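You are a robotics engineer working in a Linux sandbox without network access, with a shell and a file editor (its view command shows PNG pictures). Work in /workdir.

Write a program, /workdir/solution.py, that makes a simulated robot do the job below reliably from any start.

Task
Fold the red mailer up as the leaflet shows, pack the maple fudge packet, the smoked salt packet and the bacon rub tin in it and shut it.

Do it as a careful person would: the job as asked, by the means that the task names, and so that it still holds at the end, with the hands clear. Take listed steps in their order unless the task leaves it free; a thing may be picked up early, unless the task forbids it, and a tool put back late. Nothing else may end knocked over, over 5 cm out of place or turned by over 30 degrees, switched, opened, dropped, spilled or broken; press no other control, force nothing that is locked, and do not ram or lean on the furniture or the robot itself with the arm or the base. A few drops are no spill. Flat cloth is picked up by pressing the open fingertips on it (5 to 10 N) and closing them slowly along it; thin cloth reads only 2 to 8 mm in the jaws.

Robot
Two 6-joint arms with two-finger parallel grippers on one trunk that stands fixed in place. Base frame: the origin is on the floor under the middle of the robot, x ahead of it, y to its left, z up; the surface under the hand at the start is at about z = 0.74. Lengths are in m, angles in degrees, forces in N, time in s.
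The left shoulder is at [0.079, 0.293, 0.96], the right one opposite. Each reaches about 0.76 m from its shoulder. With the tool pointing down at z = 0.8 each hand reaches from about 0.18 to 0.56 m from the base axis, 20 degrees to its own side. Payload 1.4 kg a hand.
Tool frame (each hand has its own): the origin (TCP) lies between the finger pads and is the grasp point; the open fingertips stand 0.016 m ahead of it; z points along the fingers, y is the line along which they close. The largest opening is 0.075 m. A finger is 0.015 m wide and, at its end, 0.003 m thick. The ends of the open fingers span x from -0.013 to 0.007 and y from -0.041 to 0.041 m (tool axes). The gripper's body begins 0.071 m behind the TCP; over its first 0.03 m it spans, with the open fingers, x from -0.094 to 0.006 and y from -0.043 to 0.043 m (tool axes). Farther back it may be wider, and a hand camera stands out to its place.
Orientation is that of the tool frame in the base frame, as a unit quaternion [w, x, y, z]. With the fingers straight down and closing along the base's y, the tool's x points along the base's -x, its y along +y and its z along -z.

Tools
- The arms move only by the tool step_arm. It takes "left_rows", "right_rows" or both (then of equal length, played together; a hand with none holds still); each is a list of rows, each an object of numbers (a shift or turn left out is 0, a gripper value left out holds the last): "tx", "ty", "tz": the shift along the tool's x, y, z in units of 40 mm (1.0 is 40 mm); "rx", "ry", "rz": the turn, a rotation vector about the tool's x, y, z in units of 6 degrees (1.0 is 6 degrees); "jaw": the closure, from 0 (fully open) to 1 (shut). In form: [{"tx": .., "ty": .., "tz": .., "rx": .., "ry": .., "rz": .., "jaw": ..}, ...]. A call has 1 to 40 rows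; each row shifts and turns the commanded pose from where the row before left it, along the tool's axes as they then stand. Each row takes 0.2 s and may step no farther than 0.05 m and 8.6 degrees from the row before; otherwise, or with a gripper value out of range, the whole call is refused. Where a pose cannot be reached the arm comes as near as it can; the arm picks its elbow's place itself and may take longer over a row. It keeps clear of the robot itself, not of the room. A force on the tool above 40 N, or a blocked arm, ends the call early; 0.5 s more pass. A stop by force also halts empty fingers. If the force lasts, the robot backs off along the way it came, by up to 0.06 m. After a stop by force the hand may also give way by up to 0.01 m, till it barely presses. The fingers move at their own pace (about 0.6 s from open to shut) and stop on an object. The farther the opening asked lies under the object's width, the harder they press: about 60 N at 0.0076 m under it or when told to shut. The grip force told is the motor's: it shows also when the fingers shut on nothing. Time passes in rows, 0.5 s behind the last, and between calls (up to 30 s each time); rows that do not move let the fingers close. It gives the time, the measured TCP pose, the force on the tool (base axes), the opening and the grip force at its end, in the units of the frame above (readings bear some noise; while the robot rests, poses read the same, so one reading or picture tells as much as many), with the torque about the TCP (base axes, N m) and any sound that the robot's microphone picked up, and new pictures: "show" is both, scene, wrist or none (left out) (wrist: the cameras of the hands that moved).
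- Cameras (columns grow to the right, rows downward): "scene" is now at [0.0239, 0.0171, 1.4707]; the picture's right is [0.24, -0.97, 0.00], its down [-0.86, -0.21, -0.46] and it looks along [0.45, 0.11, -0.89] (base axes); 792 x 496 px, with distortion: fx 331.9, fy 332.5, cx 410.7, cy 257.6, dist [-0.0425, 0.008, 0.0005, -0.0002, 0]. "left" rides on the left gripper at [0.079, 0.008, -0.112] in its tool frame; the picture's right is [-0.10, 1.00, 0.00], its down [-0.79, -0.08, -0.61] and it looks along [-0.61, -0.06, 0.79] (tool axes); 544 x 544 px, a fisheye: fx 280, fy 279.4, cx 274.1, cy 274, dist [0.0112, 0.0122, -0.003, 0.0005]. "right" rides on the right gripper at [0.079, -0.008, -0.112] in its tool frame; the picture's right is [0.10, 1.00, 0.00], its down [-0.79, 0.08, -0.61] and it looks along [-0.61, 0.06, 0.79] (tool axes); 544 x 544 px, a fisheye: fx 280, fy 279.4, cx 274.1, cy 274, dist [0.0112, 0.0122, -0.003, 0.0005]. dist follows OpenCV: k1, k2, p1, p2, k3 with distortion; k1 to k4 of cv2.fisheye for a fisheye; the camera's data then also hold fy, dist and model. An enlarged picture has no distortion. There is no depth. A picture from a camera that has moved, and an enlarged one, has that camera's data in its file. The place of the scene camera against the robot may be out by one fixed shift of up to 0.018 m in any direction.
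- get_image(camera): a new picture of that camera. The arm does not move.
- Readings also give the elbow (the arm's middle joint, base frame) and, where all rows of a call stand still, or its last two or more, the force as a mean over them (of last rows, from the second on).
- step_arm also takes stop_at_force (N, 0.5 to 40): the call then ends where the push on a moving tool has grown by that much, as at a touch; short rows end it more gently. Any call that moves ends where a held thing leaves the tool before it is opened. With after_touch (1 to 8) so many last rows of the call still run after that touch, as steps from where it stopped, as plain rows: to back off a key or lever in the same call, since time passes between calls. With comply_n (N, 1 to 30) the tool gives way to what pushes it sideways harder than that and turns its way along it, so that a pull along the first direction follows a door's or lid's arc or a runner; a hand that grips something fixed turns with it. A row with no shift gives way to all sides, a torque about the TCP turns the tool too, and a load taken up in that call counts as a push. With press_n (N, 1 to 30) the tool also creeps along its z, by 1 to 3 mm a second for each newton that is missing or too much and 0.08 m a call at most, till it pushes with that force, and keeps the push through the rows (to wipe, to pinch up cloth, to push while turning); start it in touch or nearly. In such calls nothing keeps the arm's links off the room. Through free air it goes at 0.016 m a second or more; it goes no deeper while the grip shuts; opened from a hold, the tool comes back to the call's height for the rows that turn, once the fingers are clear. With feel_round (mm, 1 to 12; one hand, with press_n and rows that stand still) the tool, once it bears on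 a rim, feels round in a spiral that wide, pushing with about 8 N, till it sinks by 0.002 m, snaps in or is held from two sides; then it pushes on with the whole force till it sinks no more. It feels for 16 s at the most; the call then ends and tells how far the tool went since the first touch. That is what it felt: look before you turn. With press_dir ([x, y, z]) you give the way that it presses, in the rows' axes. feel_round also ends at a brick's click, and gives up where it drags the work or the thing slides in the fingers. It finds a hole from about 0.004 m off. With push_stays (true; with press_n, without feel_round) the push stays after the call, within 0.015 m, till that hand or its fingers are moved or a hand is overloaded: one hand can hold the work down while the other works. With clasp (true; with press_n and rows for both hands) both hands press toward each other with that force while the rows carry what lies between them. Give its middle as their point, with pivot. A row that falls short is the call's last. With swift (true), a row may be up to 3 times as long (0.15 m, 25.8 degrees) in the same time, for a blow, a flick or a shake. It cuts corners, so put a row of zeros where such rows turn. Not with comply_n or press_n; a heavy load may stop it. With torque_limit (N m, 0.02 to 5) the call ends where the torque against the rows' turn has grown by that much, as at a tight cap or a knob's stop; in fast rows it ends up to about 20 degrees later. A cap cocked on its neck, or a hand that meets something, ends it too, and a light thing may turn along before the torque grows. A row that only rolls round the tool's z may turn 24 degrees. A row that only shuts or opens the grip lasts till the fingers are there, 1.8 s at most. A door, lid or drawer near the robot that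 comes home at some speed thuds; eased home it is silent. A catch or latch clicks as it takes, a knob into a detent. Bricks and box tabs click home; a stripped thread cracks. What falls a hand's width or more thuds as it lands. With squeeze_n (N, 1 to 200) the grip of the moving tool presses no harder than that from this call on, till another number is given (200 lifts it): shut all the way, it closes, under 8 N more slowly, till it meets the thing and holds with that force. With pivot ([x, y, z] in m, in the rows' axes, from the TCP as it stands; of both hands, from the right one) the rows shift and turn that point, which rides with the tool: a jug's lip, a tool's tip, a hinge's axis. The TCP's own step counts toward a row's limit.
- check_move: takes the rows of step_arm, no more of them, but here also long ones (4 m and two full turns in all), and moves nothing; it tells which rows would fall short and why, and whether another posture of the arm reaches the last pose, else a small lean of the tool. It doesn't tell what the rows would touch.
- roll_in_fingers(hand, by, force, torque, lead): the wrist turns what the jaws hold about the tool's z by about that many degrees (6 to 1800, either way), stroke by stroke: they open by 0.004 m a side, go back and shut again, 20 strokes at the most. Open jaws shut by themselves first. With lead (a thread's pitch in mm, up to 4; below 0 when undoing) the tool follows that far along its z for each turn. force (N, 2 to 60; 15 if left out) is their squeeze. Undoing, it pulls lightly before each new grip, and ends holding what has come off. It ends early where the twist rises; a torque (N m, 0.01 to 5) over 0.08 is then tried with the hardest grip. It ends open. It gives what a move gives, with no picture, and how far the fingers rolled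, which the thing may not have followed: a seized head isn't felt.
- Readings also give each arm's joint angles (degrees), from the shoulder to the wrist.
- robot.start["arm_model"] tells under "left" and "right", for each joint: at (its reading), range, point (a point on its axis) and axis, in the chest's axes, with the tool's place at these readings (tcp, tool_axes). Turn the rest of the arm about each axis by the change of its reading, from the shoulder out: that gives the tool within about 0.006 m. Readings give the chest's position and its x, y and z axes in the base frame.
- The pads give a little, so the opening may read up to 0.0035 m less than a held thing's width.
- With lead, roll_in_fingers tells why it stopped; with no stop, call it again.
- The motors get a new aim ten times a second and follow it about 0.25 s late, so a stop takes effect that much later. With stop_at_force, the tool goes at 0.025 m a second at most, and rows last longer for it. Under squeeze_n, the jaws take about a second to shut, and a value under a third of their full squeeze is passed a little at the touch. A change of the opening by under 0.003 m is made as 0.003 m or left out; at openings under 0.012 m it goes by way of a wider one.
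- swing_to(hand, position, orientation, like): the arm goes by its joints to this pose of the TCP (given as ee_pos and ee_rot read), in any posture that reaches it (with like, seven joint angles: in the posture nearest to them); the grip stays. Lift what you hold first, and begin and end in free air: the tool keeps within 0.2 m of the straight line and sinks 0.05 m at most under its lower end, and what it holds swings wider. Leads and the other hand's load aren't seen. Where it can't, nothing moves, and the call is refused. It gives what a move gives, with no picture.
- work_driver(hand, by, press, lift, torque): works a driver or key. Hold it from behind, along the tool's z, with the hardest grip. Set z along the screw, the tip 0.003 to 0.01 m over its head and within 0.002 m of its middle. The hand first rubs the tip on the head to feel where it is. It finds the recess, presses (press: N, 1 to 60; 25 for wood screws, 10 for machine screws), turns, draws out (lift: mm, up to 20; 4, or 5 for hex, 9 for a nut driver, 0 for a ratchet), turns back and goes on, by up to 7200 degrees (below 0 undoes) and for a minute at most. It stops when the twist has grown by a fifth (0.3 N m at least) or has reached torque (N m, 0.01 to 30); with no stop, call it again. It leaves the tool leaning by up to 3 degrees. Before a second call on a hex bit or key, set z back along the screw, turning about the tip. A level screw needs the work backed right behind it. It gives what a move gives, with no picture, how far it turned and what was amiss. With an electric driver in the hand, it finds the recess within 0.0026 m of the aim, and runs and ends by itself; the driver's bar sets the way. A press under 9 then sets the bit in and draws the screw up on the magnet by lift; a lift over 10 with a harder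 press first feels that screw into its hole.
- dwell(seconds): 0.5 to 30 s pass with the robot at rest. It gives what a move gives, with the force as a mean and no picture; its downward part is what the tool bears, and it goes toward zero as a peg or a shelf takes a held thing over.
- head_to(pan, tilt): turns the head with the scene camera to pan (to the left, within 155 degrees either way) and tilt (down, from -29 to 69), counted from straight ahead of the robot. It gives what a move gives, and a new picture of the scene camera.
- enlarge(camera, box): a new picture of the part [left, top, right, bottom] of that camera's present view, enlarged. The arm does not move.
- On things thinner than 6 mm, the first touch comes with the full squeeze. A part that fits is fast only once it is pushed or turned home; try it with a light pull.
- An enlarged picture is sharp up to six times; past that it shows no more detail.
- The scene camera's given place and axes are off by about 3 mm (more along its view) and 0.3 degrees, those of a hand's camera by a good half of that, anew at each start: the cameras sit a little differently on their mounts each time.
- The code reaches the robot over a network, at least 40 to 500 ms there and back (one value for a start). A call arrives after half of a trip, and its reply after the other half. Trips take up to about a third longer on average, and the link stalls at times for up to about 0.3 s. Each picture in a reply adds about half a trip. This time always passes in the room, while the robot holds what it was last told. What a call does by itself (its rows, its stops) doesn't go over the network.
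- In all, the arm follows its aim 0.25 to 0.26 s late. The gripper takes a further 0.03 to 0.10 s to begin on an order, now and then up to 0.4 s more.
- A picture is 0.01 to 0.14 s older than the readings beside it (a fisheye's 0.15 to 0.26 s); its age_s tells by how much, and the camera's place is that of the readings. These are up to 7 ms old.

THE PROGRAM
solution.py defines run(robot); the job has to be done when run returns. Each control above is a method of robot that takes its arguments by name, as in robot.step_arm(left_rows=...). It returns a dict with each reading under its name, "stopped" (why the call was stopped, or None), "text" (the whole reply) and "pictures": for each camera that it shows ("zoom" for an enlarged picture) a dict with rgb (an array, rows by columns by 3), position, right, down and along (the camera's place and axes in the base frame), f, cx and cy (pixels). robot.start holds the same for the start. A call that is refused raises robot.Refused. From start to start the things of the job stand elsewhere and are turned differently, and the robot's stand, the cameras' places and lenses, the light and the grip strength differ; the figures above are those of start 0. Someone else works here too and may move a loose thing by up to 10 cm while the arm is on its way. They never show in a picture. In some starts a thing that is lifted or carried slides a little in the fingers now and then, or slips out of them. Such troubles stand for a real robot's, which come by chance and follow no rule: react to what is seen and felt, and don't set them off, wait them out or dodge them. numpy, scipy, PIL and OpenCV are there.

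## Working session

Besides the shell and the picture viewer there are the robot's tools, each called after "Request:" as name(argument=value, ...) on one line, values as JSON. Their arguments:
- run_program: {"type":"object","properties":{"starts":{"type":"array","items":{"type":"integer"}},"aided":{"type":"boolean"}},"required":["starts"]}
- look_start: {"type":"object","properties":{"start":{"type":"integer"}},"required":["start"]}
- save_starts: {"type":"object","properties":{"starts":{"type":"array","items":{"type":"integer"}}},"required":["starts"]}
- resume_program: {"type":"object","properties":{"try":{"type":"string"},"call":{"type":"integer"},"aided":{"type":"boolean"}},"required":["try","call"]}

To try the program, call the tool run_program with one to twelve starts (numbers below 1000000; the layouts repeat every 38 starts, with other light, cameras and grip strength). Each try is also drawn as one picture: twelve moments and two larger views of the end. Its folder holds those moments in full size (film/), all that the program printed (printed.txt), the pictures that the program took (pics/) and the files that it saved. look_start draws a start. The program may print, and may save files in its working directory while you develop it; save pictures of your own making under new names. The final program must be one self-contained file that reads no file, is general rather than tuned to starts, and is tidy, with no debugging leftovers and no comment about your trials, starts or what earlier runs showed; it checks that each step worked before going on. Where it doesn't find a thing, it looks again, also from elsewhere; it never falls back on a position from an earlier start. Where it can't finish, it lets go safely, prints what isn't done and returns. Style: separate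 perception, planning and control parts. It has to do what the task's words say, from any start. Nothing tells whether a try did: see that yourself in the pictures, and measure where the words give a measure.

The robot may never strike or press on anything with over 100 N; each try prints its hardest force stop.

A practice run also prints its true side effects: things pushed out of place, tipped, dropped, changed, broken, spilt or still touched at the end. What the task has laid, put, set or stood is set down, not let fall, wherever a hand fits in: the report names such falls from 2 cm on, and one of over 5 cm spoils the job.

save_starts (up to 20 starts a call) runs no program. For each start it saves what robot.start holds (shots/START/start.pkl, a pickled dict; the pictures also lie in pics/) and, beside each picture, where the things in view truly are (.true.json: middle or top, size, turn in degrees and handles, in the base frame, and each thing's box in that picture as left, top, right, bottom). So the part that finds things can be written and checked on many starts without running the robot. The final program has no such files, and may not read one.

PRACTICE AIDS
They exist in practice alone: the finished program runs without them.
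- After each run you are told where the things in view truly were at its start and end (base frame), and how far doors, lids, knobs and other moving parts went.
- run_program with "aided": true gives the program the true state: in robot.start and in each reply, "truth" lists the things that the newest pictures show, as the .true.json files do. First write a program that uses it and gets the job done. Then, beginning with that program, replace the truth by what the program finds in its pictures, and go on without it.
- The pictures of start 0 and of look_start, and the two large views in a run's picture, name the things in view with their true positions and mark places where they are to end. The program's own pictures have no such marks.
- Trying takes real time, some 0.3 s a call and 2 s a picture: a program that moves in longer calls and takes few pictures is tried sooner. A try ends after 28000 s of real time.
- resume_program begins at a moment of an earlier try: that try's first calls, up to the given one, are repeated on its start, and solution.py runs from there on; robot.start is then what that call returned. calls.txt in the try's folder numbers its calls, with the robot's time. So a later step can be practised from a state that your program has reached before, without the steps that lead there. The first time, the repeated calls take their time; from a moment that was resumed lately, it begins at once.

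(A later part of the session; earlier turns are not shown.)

```bash
cd /workdir/runs; for d in 077_*; do echo "## $d"; cut -c1-170 $d/printed.txt; done
```

```text
## 077_start760
While trying to fold the right side: the left hand fell short
The mailer is folded, packed and shut.
## 077_start761
While trying to pack the smoked salt packet: something went out of the fingers
The mailer is folded, packed and shut.
## 077_start762
The mailer is folded, packed and shut.
## 077_start764
The mailer is folded, packed and shut.
## 077_start767
While trying to pack the bacon rub tin: something went out of the fingers
The mailer is folded, packed and shut.
## 077_start769
The mailer is folded, packed and shut.
## 077_start771
While trying to turn the right back ear in: stopped in row 17 (right hand): the arm was blocked; the commanded pose is now the measured one
Stopped: could not turn the right back ear in. Not done: turn the right ears in; roll the right side over; roll the left side over; pack the packets and the tin; turn the
## 077_start777
The mailer is folded, packed and shut.
## 077_start780
While trying to pack the maple fudge packet: something went out of the fingers
The mailer is folded, packed and shut.
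## 077_start783
While trying to fold the left side: the wall is not rolled round the ears
While trying to fold the left side: the card does not give way as it should
While trying to turn the left lid wing in: the card does not give way as it should
While trying to turn the left lid wing in: the card does not give way as it should
The mailer is folded, packed and shut.
## 077_start793
While trying to fold the right side: the mailer is not to be seen
While trying to fold the right side: the mailer is not to be seen
While trying to fold the right side: the mailer is not to be seen
While trying to fold the right side: the mailer is not to be seen
While trying to fold the right side: the mailer is not to be seen
While trying to fold the right side: the mailer is not to be seen
While trying to fold the right side: the mailer is not to be seen
Stopped: could not fold the right side. Not done: roll the right side over; roll the left side over; pack the packets and the tin; turn the lid's wings in; bend the tuck 
## 077_start794
The mailer is folded, packed and shut.
```

View /workdir/runs/077_start760/film.png

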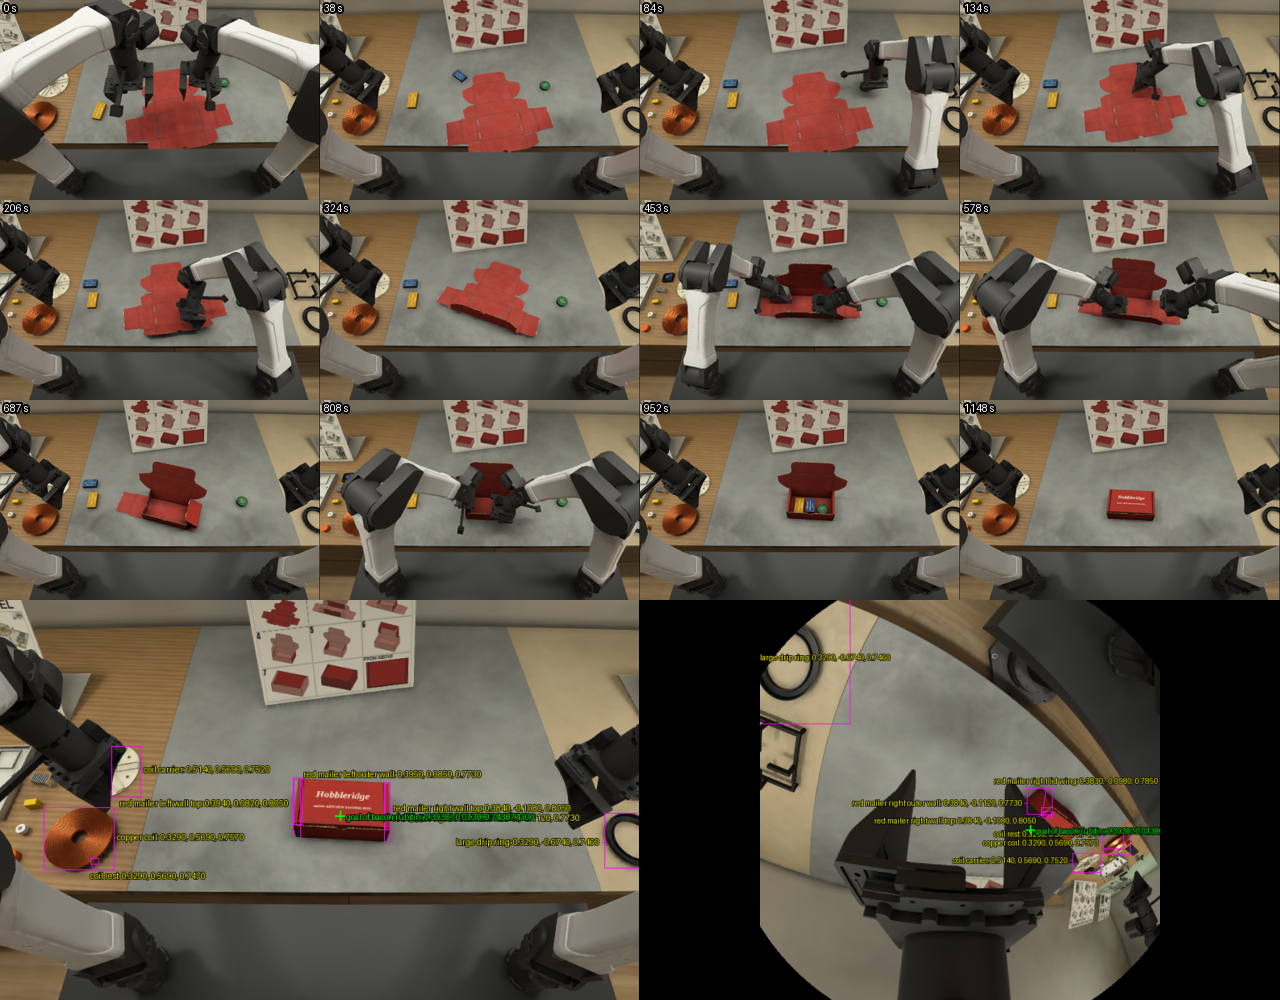

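```bash
cd /workdir/runs; ls 077_start760 077_start760/film; ls 077_start760/pics | tail -12; tail -25 077_start760/calls.txt | tr '\n' ';'
```

```text
077_start760:
calls.txt
film
film.png
pics
printed.txt
solution.py

077_start760/film:
00_0s.png
01_38s.png
02_84s.png
03_134s.png
04_206s.png
05_324s.png
06_453s.png
07_578s.png
08_687s.png
09_808s.png
10_952s.png
11_1148s.png
482_left.json
482_left.png
485_right.json
485_right.png
493_zoom.json
493_zoom.png
495_right.json
495_right.png
500_left.json
500_left.png
510_left.json
510_left.png
440 1065.1 s step_arm;441 1067.5 s step_arm;442 1073.0 s step_arm;443 1078.8 s dwell;444 1082.6 s step_arm;445 1084.3 s step_arm;446 1089.8 s step_arm;447 1090.1 s enlarge;448 1094.8 s step_arm;449 1095.0 s get_image;450 1099.3 s step_arm;451 1107.2 s step_arm;452 1109.2 s step_arm;453 1109.5 s get_image;454 1114.4 s step_arm;455 1116.6 s step_arm;456 1119.4 s step_arm;457 1128.2 s dwell;458 1130.5 s step_arm;459 1134.1 s step_arm;460 1136.3 s step_arm;461 1139.6 s step_arm;462 1142.7 s step_arm;463 1143.0 s get_image;464 1147.7 s step_arm;
```

```bash
cd /workdir/runs; python - <<'E'
import cv2,glob,numpy as np
ims=[]
for d in sorted(glob.glob('077_*')):
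    fs=sorted(glob.glob(d+'/pics/*_left.png'))
    im=cv2.imread(fs[-1])[130:400,70:480]
    im=np.clip(im.astype(float)*1.5,0,255).astype(np.uint8)
    cv2.putText(im,d[-3:],(5,20),0,.7,(255,255,255),2); ims.append(im)
cv2.imwrite('/tmp/sv.png',np.vstack([np.hstack(ims[i:i+3]) for i in range(0,12,3)]))
E
```

```text
(no output)
```

View /tmp/sv.png

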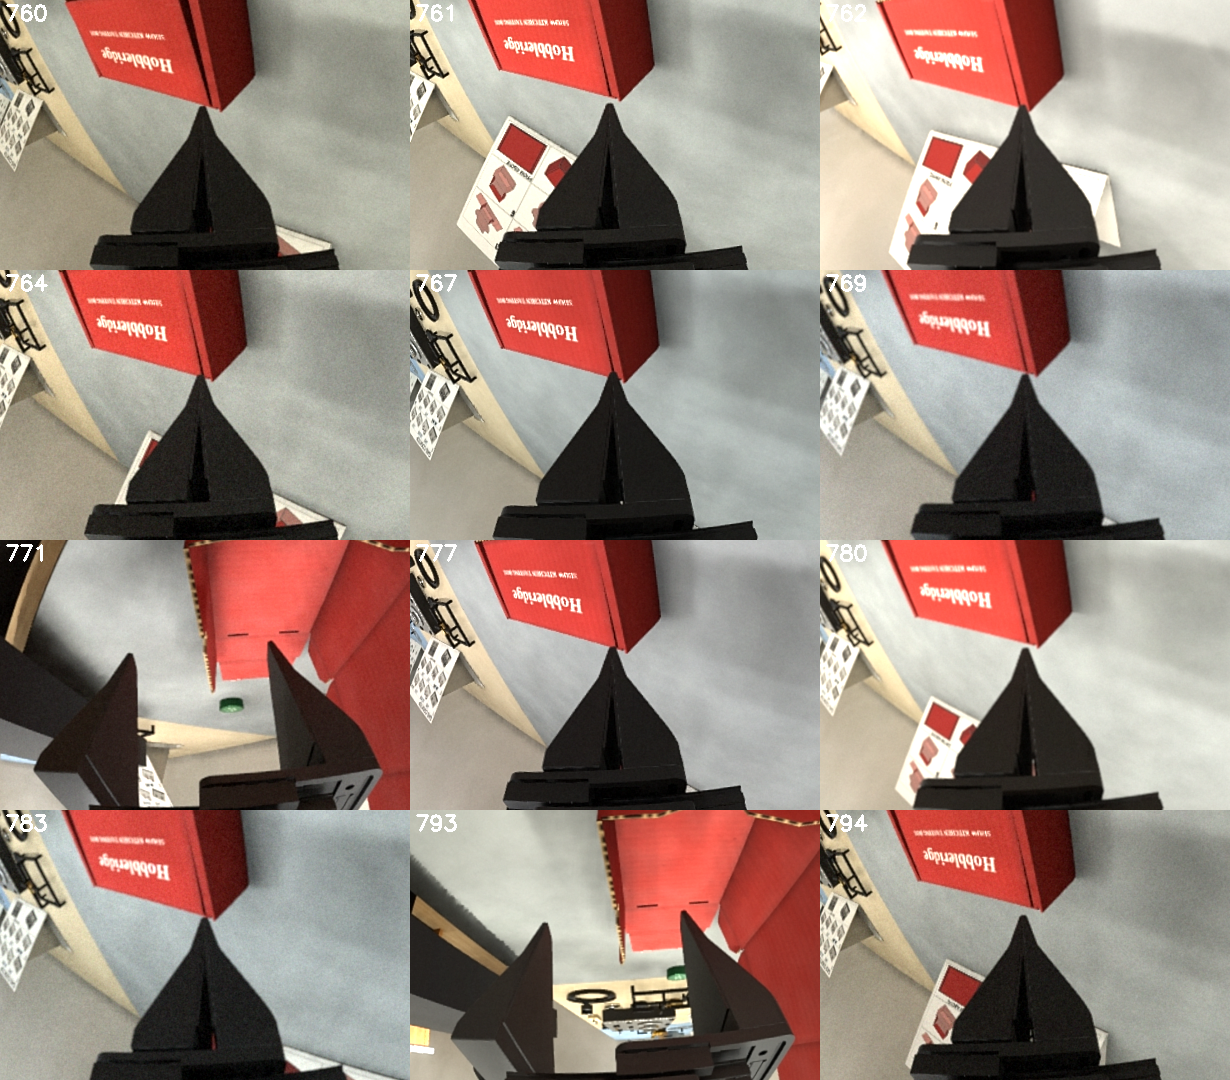

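```bash
cd /workdir/runs; python - <<'E'
import cv2,glob,numpy as np
d='077_start760/pics/'
def L(n,s=1): 
    im=cv2.imread(d+n); im=np.clip(im.astype(float)*1.7,0,255).astype(np.uint8); return im
a=L('493_zoom.png'); print(a.shape); b=L('500_left.png'); c=L('495_right.png'); e=L('510_left.png')
h=544
a=cv2.resize(a,(int(a.shape[1]*h/a.shape[0]),h))
top=np.hstack([a,c]); e=cv2.resize(e[40:260,140:360],(h,h),interpolation=cv2.INTER_CUBIC); bot=np.hstack([b,e]); w=max(top.shape[1],bot.shape[1])
pad=lambda x:np.pad(x,((0,0),(0,w-x.shape[1]),(0,0)))
cv2.imwrite('/tmp/sv.png',np.vstack([pad(top),pad(bot)]))
E
ls 077_start760/pics | grep png | tail -22 | tr '\n' ' '
```

```text
(498, 792, 3)
437_zoom.png 438_zoom.png 439_zoom.png 440_scene.png 442_right.png 447_left.png 454_zoom.png 455_zoom.png 459_zoom.png 460_scene.png 462_left.png 467_right.png 474_zoom.png 475_zoom.png 479_zoom.png 480_scene.png 482_left.png 485_right.png 493_zoom.png 495_right.png 500_left.png 510_left.png 
```

View /tmp/sv.png

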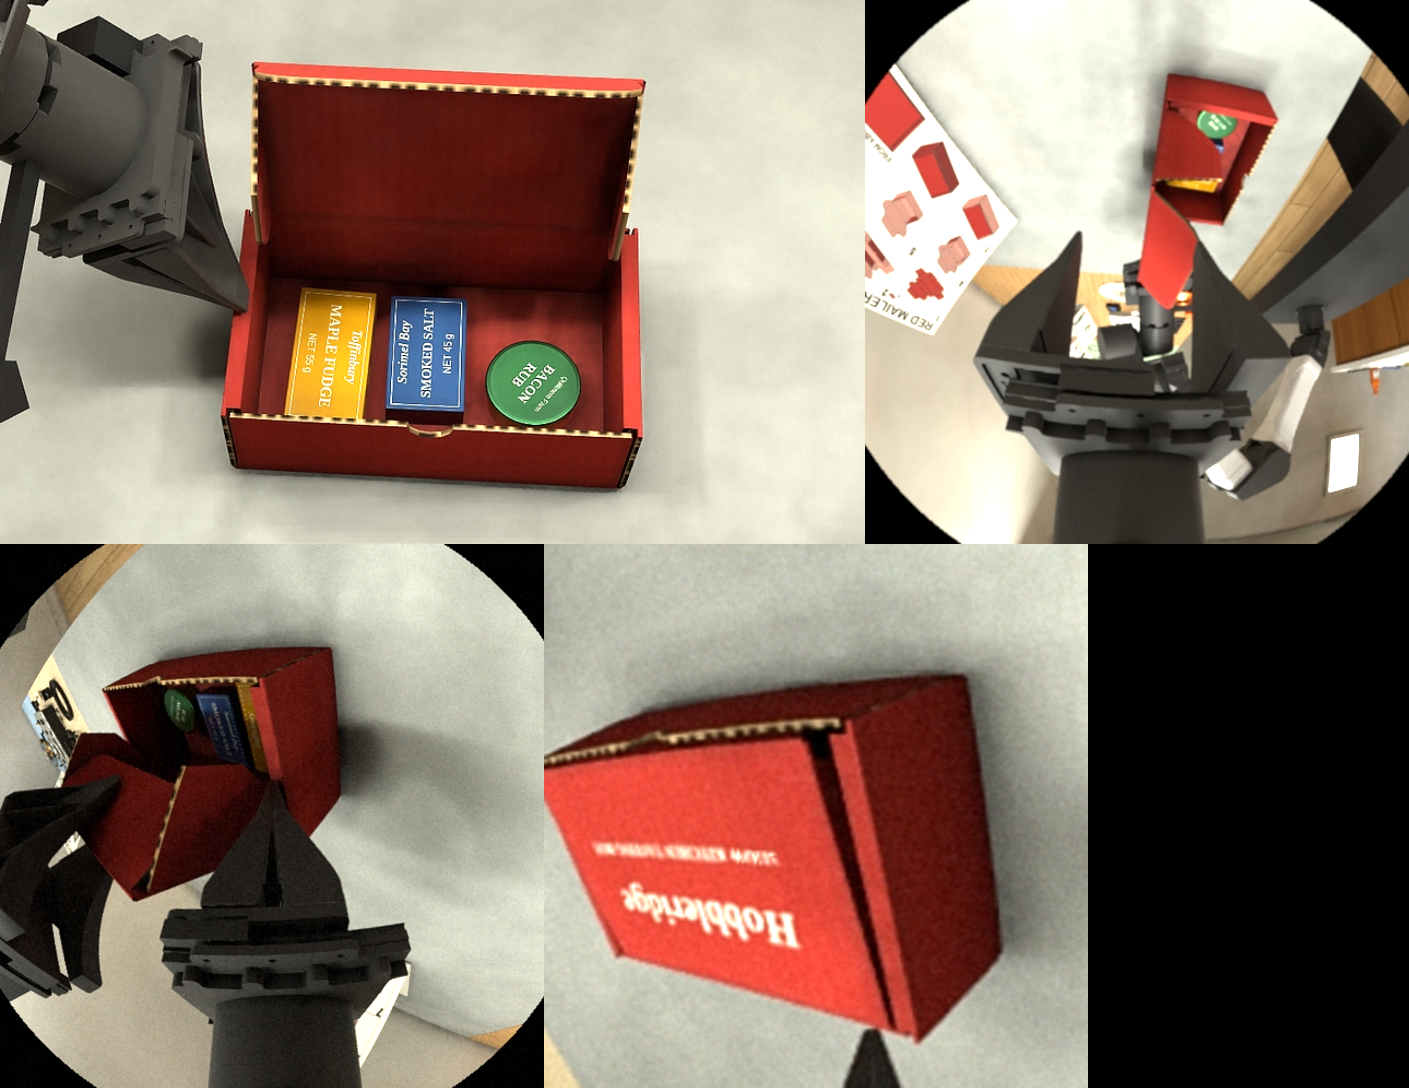

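```bash
cd /workdir/runs; python - <<'E'
import cv2,glob,numpy as np
ims=[]
for s in (760,762,783,761,764,767):
    fs=sorted(glob.glob(f'077_start{s}/pics/*_left.png'))
    im=cv2.imread(fs[-2])[130:400,0:300]
    im=np.clip(255*(im/255.)**.55,0,255).astype(np.uint8); im=cv2.resize(im,None,fx=1.4,fy=1.4,interpolation=cv2.INTER_CUBIC)
    cv2.putText(im,str(s),(5,20),0,.7,(255,255,255),2); ims.append(im)
cv2.imwrite('/tmp/sv.png',np.vstack([np.hstack(ims[i:i+3]) for i in range(0,6,3)]))
E
```

```text
(no output)
```

View /tmp/sv.png

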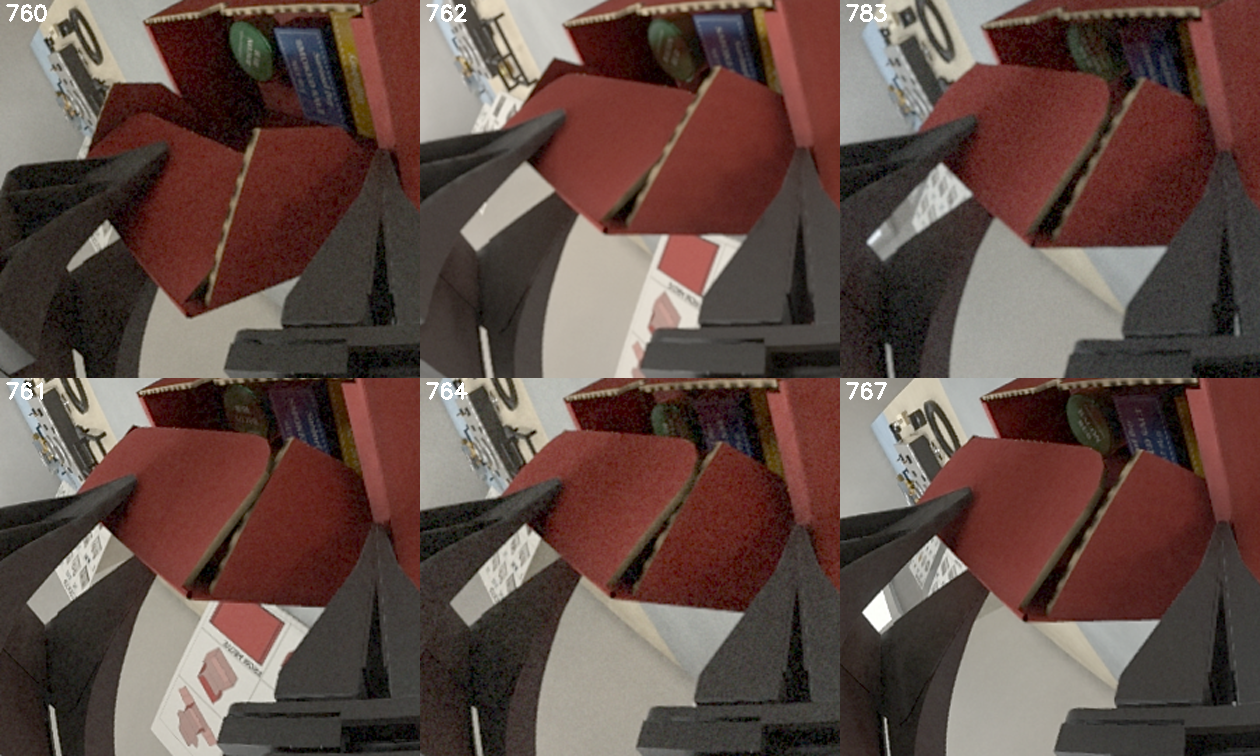

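```bash
cd /workdir; ls runs | tail -15; cat runs/077_start771/printed.txt | tail -30; cat runs/077_start793/printed.txt | tail -30; wc -l dev/src/*
```

```text
076_start634
076_start636
076_start676
077_start760
077_start761
077_start762
077_start764
077_start767
077_start769
077_start771
077_start777
077_start780
077_start783
077_start793
077_start794
While trying to turn the right back ear in: stopped in row 17 (right hand): the arm was blocked; the commanded pose is now the measured one
Stopped: could not turn the right back ear in. Not done: turn the right ears in; roll the right side over; roll the left side over; pack the packets and the tin; turn the lid's wings in; bend the tuck flap; shut the lid.
While trying to fold the right side: the mailer is not to be seen
While trying to fold the right side: the mailer is not to be seen
While trying to fold the right side: the mailer is not to be seen
While trying to fold the right side: the mailer is not to be seen
While trying to fold the right side: the mailer is not to be seen
While trying to fold the right side: the mailer is not to be seen
While trying to fold the right side: the mailer is not to be seen
Stopped: could not fold the right side. Not done: roll the right side over; roll the left side over; pack the packets and the tin; turn the lid's wings in; bend the tuck flap; shut the lid.
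   154 dev/src/00_head.py
   170 dev/src/10_model.py
   262 dev/src/20_control.py
   367 dev/src/30_vision.py
   275 dev/src/35_sight.py
   249 dev/src/40_paths.py
   190 dev/src/45_room.py
   183 dev/src/50_hands.py
   683 dev/src/60_job.py
  2533 total
```

View /workdir/runs/077_start771/film.png

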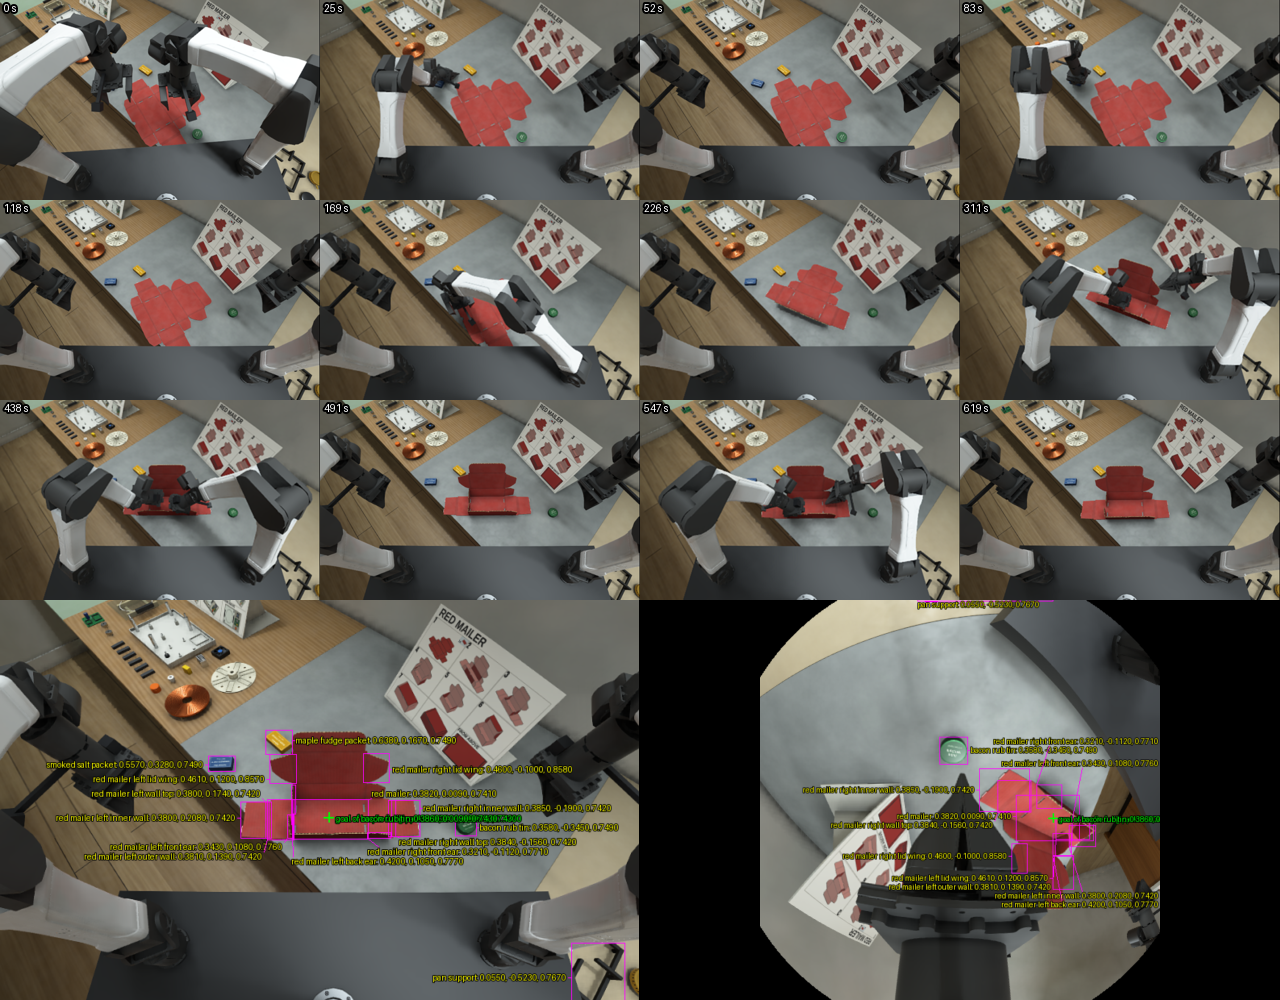

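```bash
cd /workdir/dev; sed -n 1,345p src/60_job.py
```

```text
# ==========================================================================================
# The job
# ==========================================================================================

class Job:
    """The steps of the job. Each is checked in a picture, and tried again till it has worked."""

    MAIN_GRIP = FrontGrip(RIGHT, 32, 32, RIGHT, 24)
    HOLDING_GRIPS = {side: FrontGrip(side, side * 50, 32, side) for side in (LEFT, RIGHT)}

    def __init__(self, robot):
        self.robot, self.body = robot, Body(robot)
        self.sight = Sight(robot, self.body.arms)
        self.hands, self.tracker = Hands(self.body, self.sight), self.sight.tracker
        self.packed = set()

    def steps(self):
        """The steps in the leaflet's order, each as its name, its method and that method's arguments."""
        return [("find the mailer", self.survey),
                ("raise the front wall", self.fold_front_wall),
                ("raise the back wall", self.fold_back_wall),
                ("turn the left ears in", self.fold_ears, LEFT),
                ("turn the right ears in", self.fold_ears, RIGHT),
                ("roll the right side over", self.fold_side, RIGHT),
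                ("roll the left side over", self.fold_side, LEFT),
                ("pack the packets and the tin", self.pack),
                ("turn the lid's wings in", self.fold_wings),
                ("bend the tuck flap", self.fold_tuck),
                ("shut the lid", self.shut)]

    def take(self, step, *arguments):
        """Take a step. If it is upset between its own tries, begin it once more."""
        try:
            step(*arguments)
        except Setback:
            self.hands.back_off()
            step(*arguments)

    def angle(self, crease):
        return self.tracker.angles[crease]

    def measured(self, crease, *others):
        self.sight.measure(crease, *others)
        return self.angle(crease)

    def achieve(self, aim, done, act, tries=4):
        """Act till `done` tells that the aim is reached."""
        for attempt in range(tries + 1):
            try:
                if done():
                    return
                if attempt < tries:
                    self.say(aim)  #dev
                    act()
            except Setback as setback:
                print(f"While trying to {aim}: {setback}")
                self.hands.back_off()
        raise Failure(f"could not {aim}")

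    # ---------------------------------------------------------------- looking round

    def survey(self):
        for side in (LEFT, RIGHT):
            self.body.travel(SIDE_NAME[side], [Hands.resting_way(side)])
        for pan in (0, 25, -25):
            self.robot.head_to(pan=pan, tilt=62)
            if self.sight.find_mailer(anywhere=True):
                return self.sight.map_table()
        raise Failure("the mailer was not found")

    def find_items(self, items):
        """Look for the items from the head, and for any that is missing from the hands."""
        hands, sight = self.hands, self.sight
        hands.stand_by(*(side for side in (LEFT, RIGHT) if side != hands.holder))
        picture = sight.picture("scene")
        missing = [item for item in items if not sight.find_item(item, picture)]
        for (x, y), side in itertools.product(((330, 380), (440, 200)), (LEFT, RIGHT)):
            if missing:
                hands.let_go()
                lookout = Pose((x, -side * y, 220), turn(Z, -90) @ stance(side, 0, 15, -90))
                hands.travel(side, Way(lookout, width=OPEN), WORLD)
                picture = sight.picture(SIDE_NAME[side])
                missing = [item for item in missing if not sight.find_item(item, picture)]
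                hands.stand_by(side)
        if missing:
            raise Setback(f"the {missing[0].name} was not found")

    # ---------------------------------------------------------------- moving things about

    def move_aside(self, item, zone):
        """Put an item down outside the zone, where it is easy to take."""
        hands, here = self.hands, self.sight.items[item]
        hands.let_go()
        plan = parking(hands.room(item), self.sight, item, zone)
        if plan is None:
            shift = parking_spots(self.sight, item, zone, LEFT if here.p[1] > 0 else RIGHT)[0] - here.p
            return hands.drag(item, shift * 90 / max(norm(shift), 90))
        grasp, place = plan
        self.say(f"park {item.name} {here.p} {here.yaw:.0f} -> {place.p} {place.yaw:.0f}")  #dev
        hands.pick_up(item, grasp)
        hands.set_down(item, grasp, place, 40, 24)

    def clear(self, zone):
        """Take the items out of a zone."""
        distances, loose = BENCH.distances(BENCH.mask(zone)), [item for item in ITEMS if item not in self.packed]

        def in_the_way():
            places = self.sight.items
            return [item for item in loose if distances[BENCH.cells(places[item](item.outline))].min() < 14]

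        def is_clear():
            self.find_items(loose)
            return not in_the_way()

        self.achieve("clear the table", is_clear, lambda: self.move_aside(in_the_way()[0], zone), 9)

    def flat_place(self):
        return working_place(self.sight.table, -112, FLAT_ZONE)

    def box_place(self):
        return working_place(self.sight.table, -90, BOX_ZONE)

    def make_room(self, goal):
        """Clear the items off the mailer's way to a place."""
        zone = swept(self.tracker, route(self.sight.table, self.tracker.place, goal))
        zone += map(self.box_place(), BOX_ZONE)
        if self.angle("back wall") < 60:
            zone += map(self.flat_place(), FLAT_ZONE)
        self.clear(zone)

    def shift_mailer(self, goal, last_grip):
        """Slide the mailer by its front wall to a place. It ends held with the last grip."""
        hands = self.hands
        for _ in range(6):
            self.make_room(goal)
            grip, places = farthest_carry(self.body.arms, route(self.sight.table, self.tracker.place, goal), last_grip)
            hands.pinch(grip)
            if norm(self.tracker.place.p - places[0].p) < 30:
                ways = [slack(grip.pinch(90), 6 * Z).seen_from(place) for place in places]
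                self.tracker.expect_place(places[len(places) // 2], 40, 15)
                hands.move(grip.side, ways + [grip.pinch(90).seen_from(places[-1])], WORLD, step=16, swing=4, rest=2)
                hands.check_pinch(grip.side, "front wall")
                self.tracker.expect_place(places[-1], 6, 3)
                self.say(f"carried {grip.side} {grip.x} {len(places)} to {places[-1].p} {places[-1].yaw:.0f}")  #dev
                if grip is last_grip and norm(places[-1].twist_to(goal)) < 1e-3:
                    return self.sight.measure()
            hands.let_go()
            self.sight.measure("front wall")
        raise Setback("the mailer could not be brought to its place")

    # ---------------------------------------------------------------- front and back wall

    def bite(self, grip):
        """Close the fingers across the low front wall and roll it up."""
        hands, side, first, roll = self.hands, grip.side, max(self.angle("front wall"), 0), 28
        span, (down, forward, squeeze) = 66 * cos(first), (24, 7, 12) if first < 9 else (19, 5, 18)
        slow_roll = [1, *steps(2, 4, 0.5), 5, 6, 7, 8, 10, 12, 15, 19, 23, roll]
        climb = grip.climb(first, roll, 14) if first > 5 else []
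        try:
            hands.move(side, [slack(grip.bite(0), 6 * Z), grip.bite(0), grip.bite(0, OPEN, down, 0, -2),
                              grip.bite(0, OPEN, down, forward / 2, -2)], step=8, rest=2)
            hands.move(side, [grip.bite(0, span + 2, down, forward, -1, span - 8)], rest=4, squeeze_n=squeeze)
            self.say(f"   bitten {hands.arm(side).width - span:.1f} lag {hands.lag(side)} {np.degrees(self.tracker.place.R.T @ hands.arm(side).goal.twist_to(hands.arm(side).pose)[3:])[0]:.1f}")  #dev
            hands.move(side, [grip.bite(angle, span, down, forward * (1 - angle / 40), min(5.5, 2 * angle))
                              for angle in slow_roll])
            self.note(f"rolled {hands.arm(side).width - span:.1f} {np.degrees(self.tracker.place.R.T @ hands.arm(side).goal.twist_to(hands.arm(side).pose)[3:])}")  #dev
            if climb:
                hands.move(side, climb, rest=2, squeeze_n=200)
            self.body.wait(3)
            release = [slack(way, width=min(way.width + 30, OPEN)) for way in climb[::-2]]
            release += [grip.bite(angle, width=OPEN) for angle in (24, 12)]
        except Blocked:
            release = [Way(self.tracker.place.inverse() @ hands.arm(side).goal, width=OPEN)]
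        hands.move(side, release + [grip.bite(2, width=OPEN)], step=20, rest=0, squeeze_n=200)
        self.tracker.expect_angle("front wall", float(np.interp(first, [0, 10, 21], [10, 25, 62])), 9)
        self.tracker.expect_place(self.tracker.place @ Pose((12 if climb else 4) * Y), 14, 3)

    def raise_front_wall(self):
        """Work the flat front wall up with one hand, in bites that each take a deeper hold of it."""
        hands, arms, goal = self.hands, self.body.arms, self.flat_place()
        self.make_room(goal)
        grip, ease = biting_grip(arms, self.tracker.place, front_grips())
        self.say(f"bite grip {grip.side} {grip.x} ease {ease:.0f} R{np.round(grip.R[:, 0] * 10)}")  #dev
        shift = goal(BLANK_MIDDLE.p) - self.tracker.place(BLANK_MIDDLE.p)
        if ease < 9 and norm(shift) > 25:
            return hands.drag(None, 55 * unit(shift))
        side, origin = grip.side, self.tracker.place.p
        hands.come_to(side, slack(grip.bite(0), 90 * Z, OPEN))
        for _ in range(5):
            hands.move(side, [slack(grip.bite(0), (25 + self.angle("front wall") / 2) * Z, OPEN)], rest=2)
            seen = self.sight.look(SIDE_NAME[side], "front wall")
            self.say(f"bite {self.angle('front wall'):.1f} {changes(self)}")  #dev
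            if (not seen or self.angle("front wall") > 45 or norm(self.tracker.place.p - origin) > 45
                    or biting_grip(arms, self.tracker.place, [grip])[1] < min(4, ease - 3)):
                break
            self.bite(grip)
        hands.withdraw(side, 50 * Z)
        hands.stand_by(side)

    def crease_front_wall(self):
        """Bend the front wall well past upright, so that it stays up."""
        grip = self.MAIN_GRIP
        self.hands.move(RIGHT, [grip.pinch(angle, 6) for angle in steps(90, 146, 8)], rest=2)
        self.note("overbent")  #dev
        self.body.wait(8)
        self.hands.move(RIGHT, [grip.pinch(angle, 3) for angle in (130, 115, 100, 90)], swing=7, rest=2)
        self.sight.measure()

    def start_back_wall(self):
        """Tip the bottom up by the front wall, while the other hand holds the back wall down."""
        hands, grip = self.hands, self.MAIN_GRIP
        self.shift_mailer(self.flat_place(), grip)
        self.crease_front_wall()
        hands.press(LEFT, (-66, 74), stance(LEFT, 30, 0, 0), 19)

        def tipped(angle, lift):
            way = grip.pinch(90 - angle / 6, -lift)
            return way.seen_from(Pose.hinged(PANELS["back wall"].hinge, -X, angle))

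        hands.move(RIGHT, [tipped(angle, 3) for angle in steps(0, 34, 6)], rest=2)
        self.note("tipped")  #dev
        self.body.wait(6)
        hands.move(RIGHT, [tipped(angle, 0) for angle in (24, 12)], rest=0)
        hands.withdraw(LEFT, 50 * Z, 60 * Z - 50 * X)
        self.tracker.expect_angle("back wall", 9, 5)
        self.tracker.tipped = True
        hands.let_go()
        hands.stand_by(LEFT)

    def lift_back_wall(self):
        """Wedge a finger under the lid's wing and lift it, while the other hand holds the bottom."""
        hands, name, last = self.hands, "right lid wing", 80
        hands.press(LEFT, (-45, -4), stance(LEFT, 15, 15, 0), 18)
        self.sight.measure()
        wing = np.clip(self.angle(name), 0, 20)

        def way(angle):
            R = stance(RIGHT, *between({13: (54, 0, -90), 30: (58, -5, -90), 60: (58, -20, -90)}, angle))
            angles = {"back wall": angle, name: 20 + 0.7 * wing}
            return push(name, angles, (112 - 0.9 * wing, 186), R, crease="back wall")

        floor = standing_on(vec(118 - 0.5 * wing, 188, 1), way(0).pose.R)
        hands.come_to(RIGHT, Way(floor.shifted(50 * X + 50 * Z), width=0))
        hands.move(RIGHT, [Way(floor.shifted(45 * X + 10 * Z)), Way(floor.shifted(35 * X + 2 * Z)), Way(floor, -2 * X)]
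                   + [way(angle) for angle in steps(13, last, 7)], step=9, rest=2)
        self.note("lifted")  #dev
        self.body.wait(6)
        hands.move(RIGHT, [slack(way(angle)) for angle in steps(last, 42, 15)], step=16, rest=0)
        hands.withdraw(RIGHT, 50 * X, 80 * Z + 20 * X)
        hands.withdraw(LEFT, 80 * Z, 40 * Z - 80 * X)
        self.tracker.expect_angle("back wall", 42, 8)
        self.tracker.expect_angle(name, wing + 10, 6)
        hands.stand_by(RIGHT, LEFT)

    def crease_back_wall(self):
        """Push the lid over till the back wall is well past upright, while the other hand holds a side."""
        hands, last = self.hands, 156
        hands.press(LEFT, (-200, 10), stance(LEFT, 20, 15, -70), 22)

        def way(angle):
            x, y, *lean = between({70: (64, 250, 55, 0), 86: (45, 245, 45, -10), 100: (25, 206, 35, -15),
                                   118: (25, 172, 25, -15), 130: (25, 135, 20, -12), 140: (25, 108, 20, -10)}, angle)
            name = "tuck flap" if y > 229 else "lid" if y > 119 else "back wall"
            return push(name, {"back wall": angle}, (x, y), stance(RIGHT, *lean, -90), crease="back wall")

        first = self.angle("back wall")
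        begin = slack(way(first), -14 * unit(way(first).force), 0)
        hands.travel(RIGHT, slack(begin, 50 * X + 10 * Z))
        hands.move(RIGHT, [begin] + [way(angle) for angle in steps(first, last, 4)], step=12, rest=2)
        self.note("pushed")  #dev
        self.body.wait(8)
        hands.move(RIGHT, [slack(way(angle)) for angle in steps(last, 78, 12)], step=18, rest=0)
        hands.withdraw(RIGHT, 50 * Z + 30 * X)
        hands.withdraw(LEFT, 90 * Z)
        for name, angle in (("back wall", 86), ("front wall", 75), ("lid", 5),
                            ("left back ear", -12), ("right back ear", -12)):
            self.tracker.expect_angle(name, angle, 7)
        hands.stand_by(RIGHT, LEFT)

    def fold_front_wall(self):
        self.achieve("raise the front wall", lambda: self.measured("front wall") > 42, self.raise_front_wall, 10)

    def fold_back_wall(self):
        def act():
            angle = self.angle("back wall")
            step = self.start_back_wall if angle < 5 else self.lift_back_wall if angle < 30 else self.crease_back_wall
            step()

        def is_up():
            unsure = ["front wall"] if self.angle("back wall") < 5 else []
            return self.measured("back wall", *unsure) > 74

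        self.achieve("raise the back wall", is_up, act, 8)

    # ---------------------------------------------------------------- ears and sides

    def bring_to_place(self, grip):
        """See to it that the mailer stands at its place, with room around it."""
        goal = self.box_place()
        self.hands.let_go()
        self.sight.measure()
        twist = self.tracker.place.twist_to(goal)
        if norm(twist[:3]) > 22 or np.degrees(norm(twist[3:])) > 6:
            self.shift_mailer(goal, grip)
        else:
            self.make_room(goal)

    def hold_for(self, side, down=10):
        """Hold the mailer by its front wall with the other hand, while this side is worked on."""
        grip = self.HOLDING_GRIPS[-side]
        if self.hands.grip != grip:
            self.bring_to_place(grip)
        self.hands.pinch(grip, down)

    def hold_down(self, side):
        """Hold the mailer by the top of a rolled wall, which leaves the lid's way free."""
        hands = self.hands
        if hands.holder != side or hands.grip or norm(hands.lag(side)) > 15:
            if self.angle("lid") < 12:
                self.bring_to_place(self.HOLDING_GRIPS[side])
            hands.hold_down(side)

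    def swing_ear(self, side, wall):
        hands, name = self.hands, part(side, f"{wall} ear")
        self.hold_for(side)
        flat = wall == "back" and self.angle(name) < 40
        stances, last = EAR_STANCES["back, flat" if flat else wall], 102 if flat else 156

        def way(angle):
            return ear_way(side, wall, stances, self.tracker.angles, angle)

        def clear_of_ear(angle):
            return slack(way(angle), -12 * unit(way(angle).force), 0)

        aside, first = side * 45 * X if wall == "back" else side * 15 * X + 50 * Z, self.angle(name)
        hands.come_to(side, slack(clear_of_ear(first), aside + 30 * Z))
        hands.move(side, [slack(clear_of_ear(first), aside), clear_of_ear(first)]
                   + [way(angle) for angle in steps(first, last, 10)], step=10, rest=2)
        self.body.wait(3)
        rest = 0.58 * last
        hands.move(side, [slack(way(angle)) for angle in steps(last, rest - 15, 20)], step=16, rest=0)
        hands.withdraw(side, side * 45 * X + 10 * Z, side * 15 * X + 50 * Z)
        self.tracker.expect_angle(name, rest, 8)
        self.tracker.expect_angle("back wall", self.angle("back wall"), 5)
```

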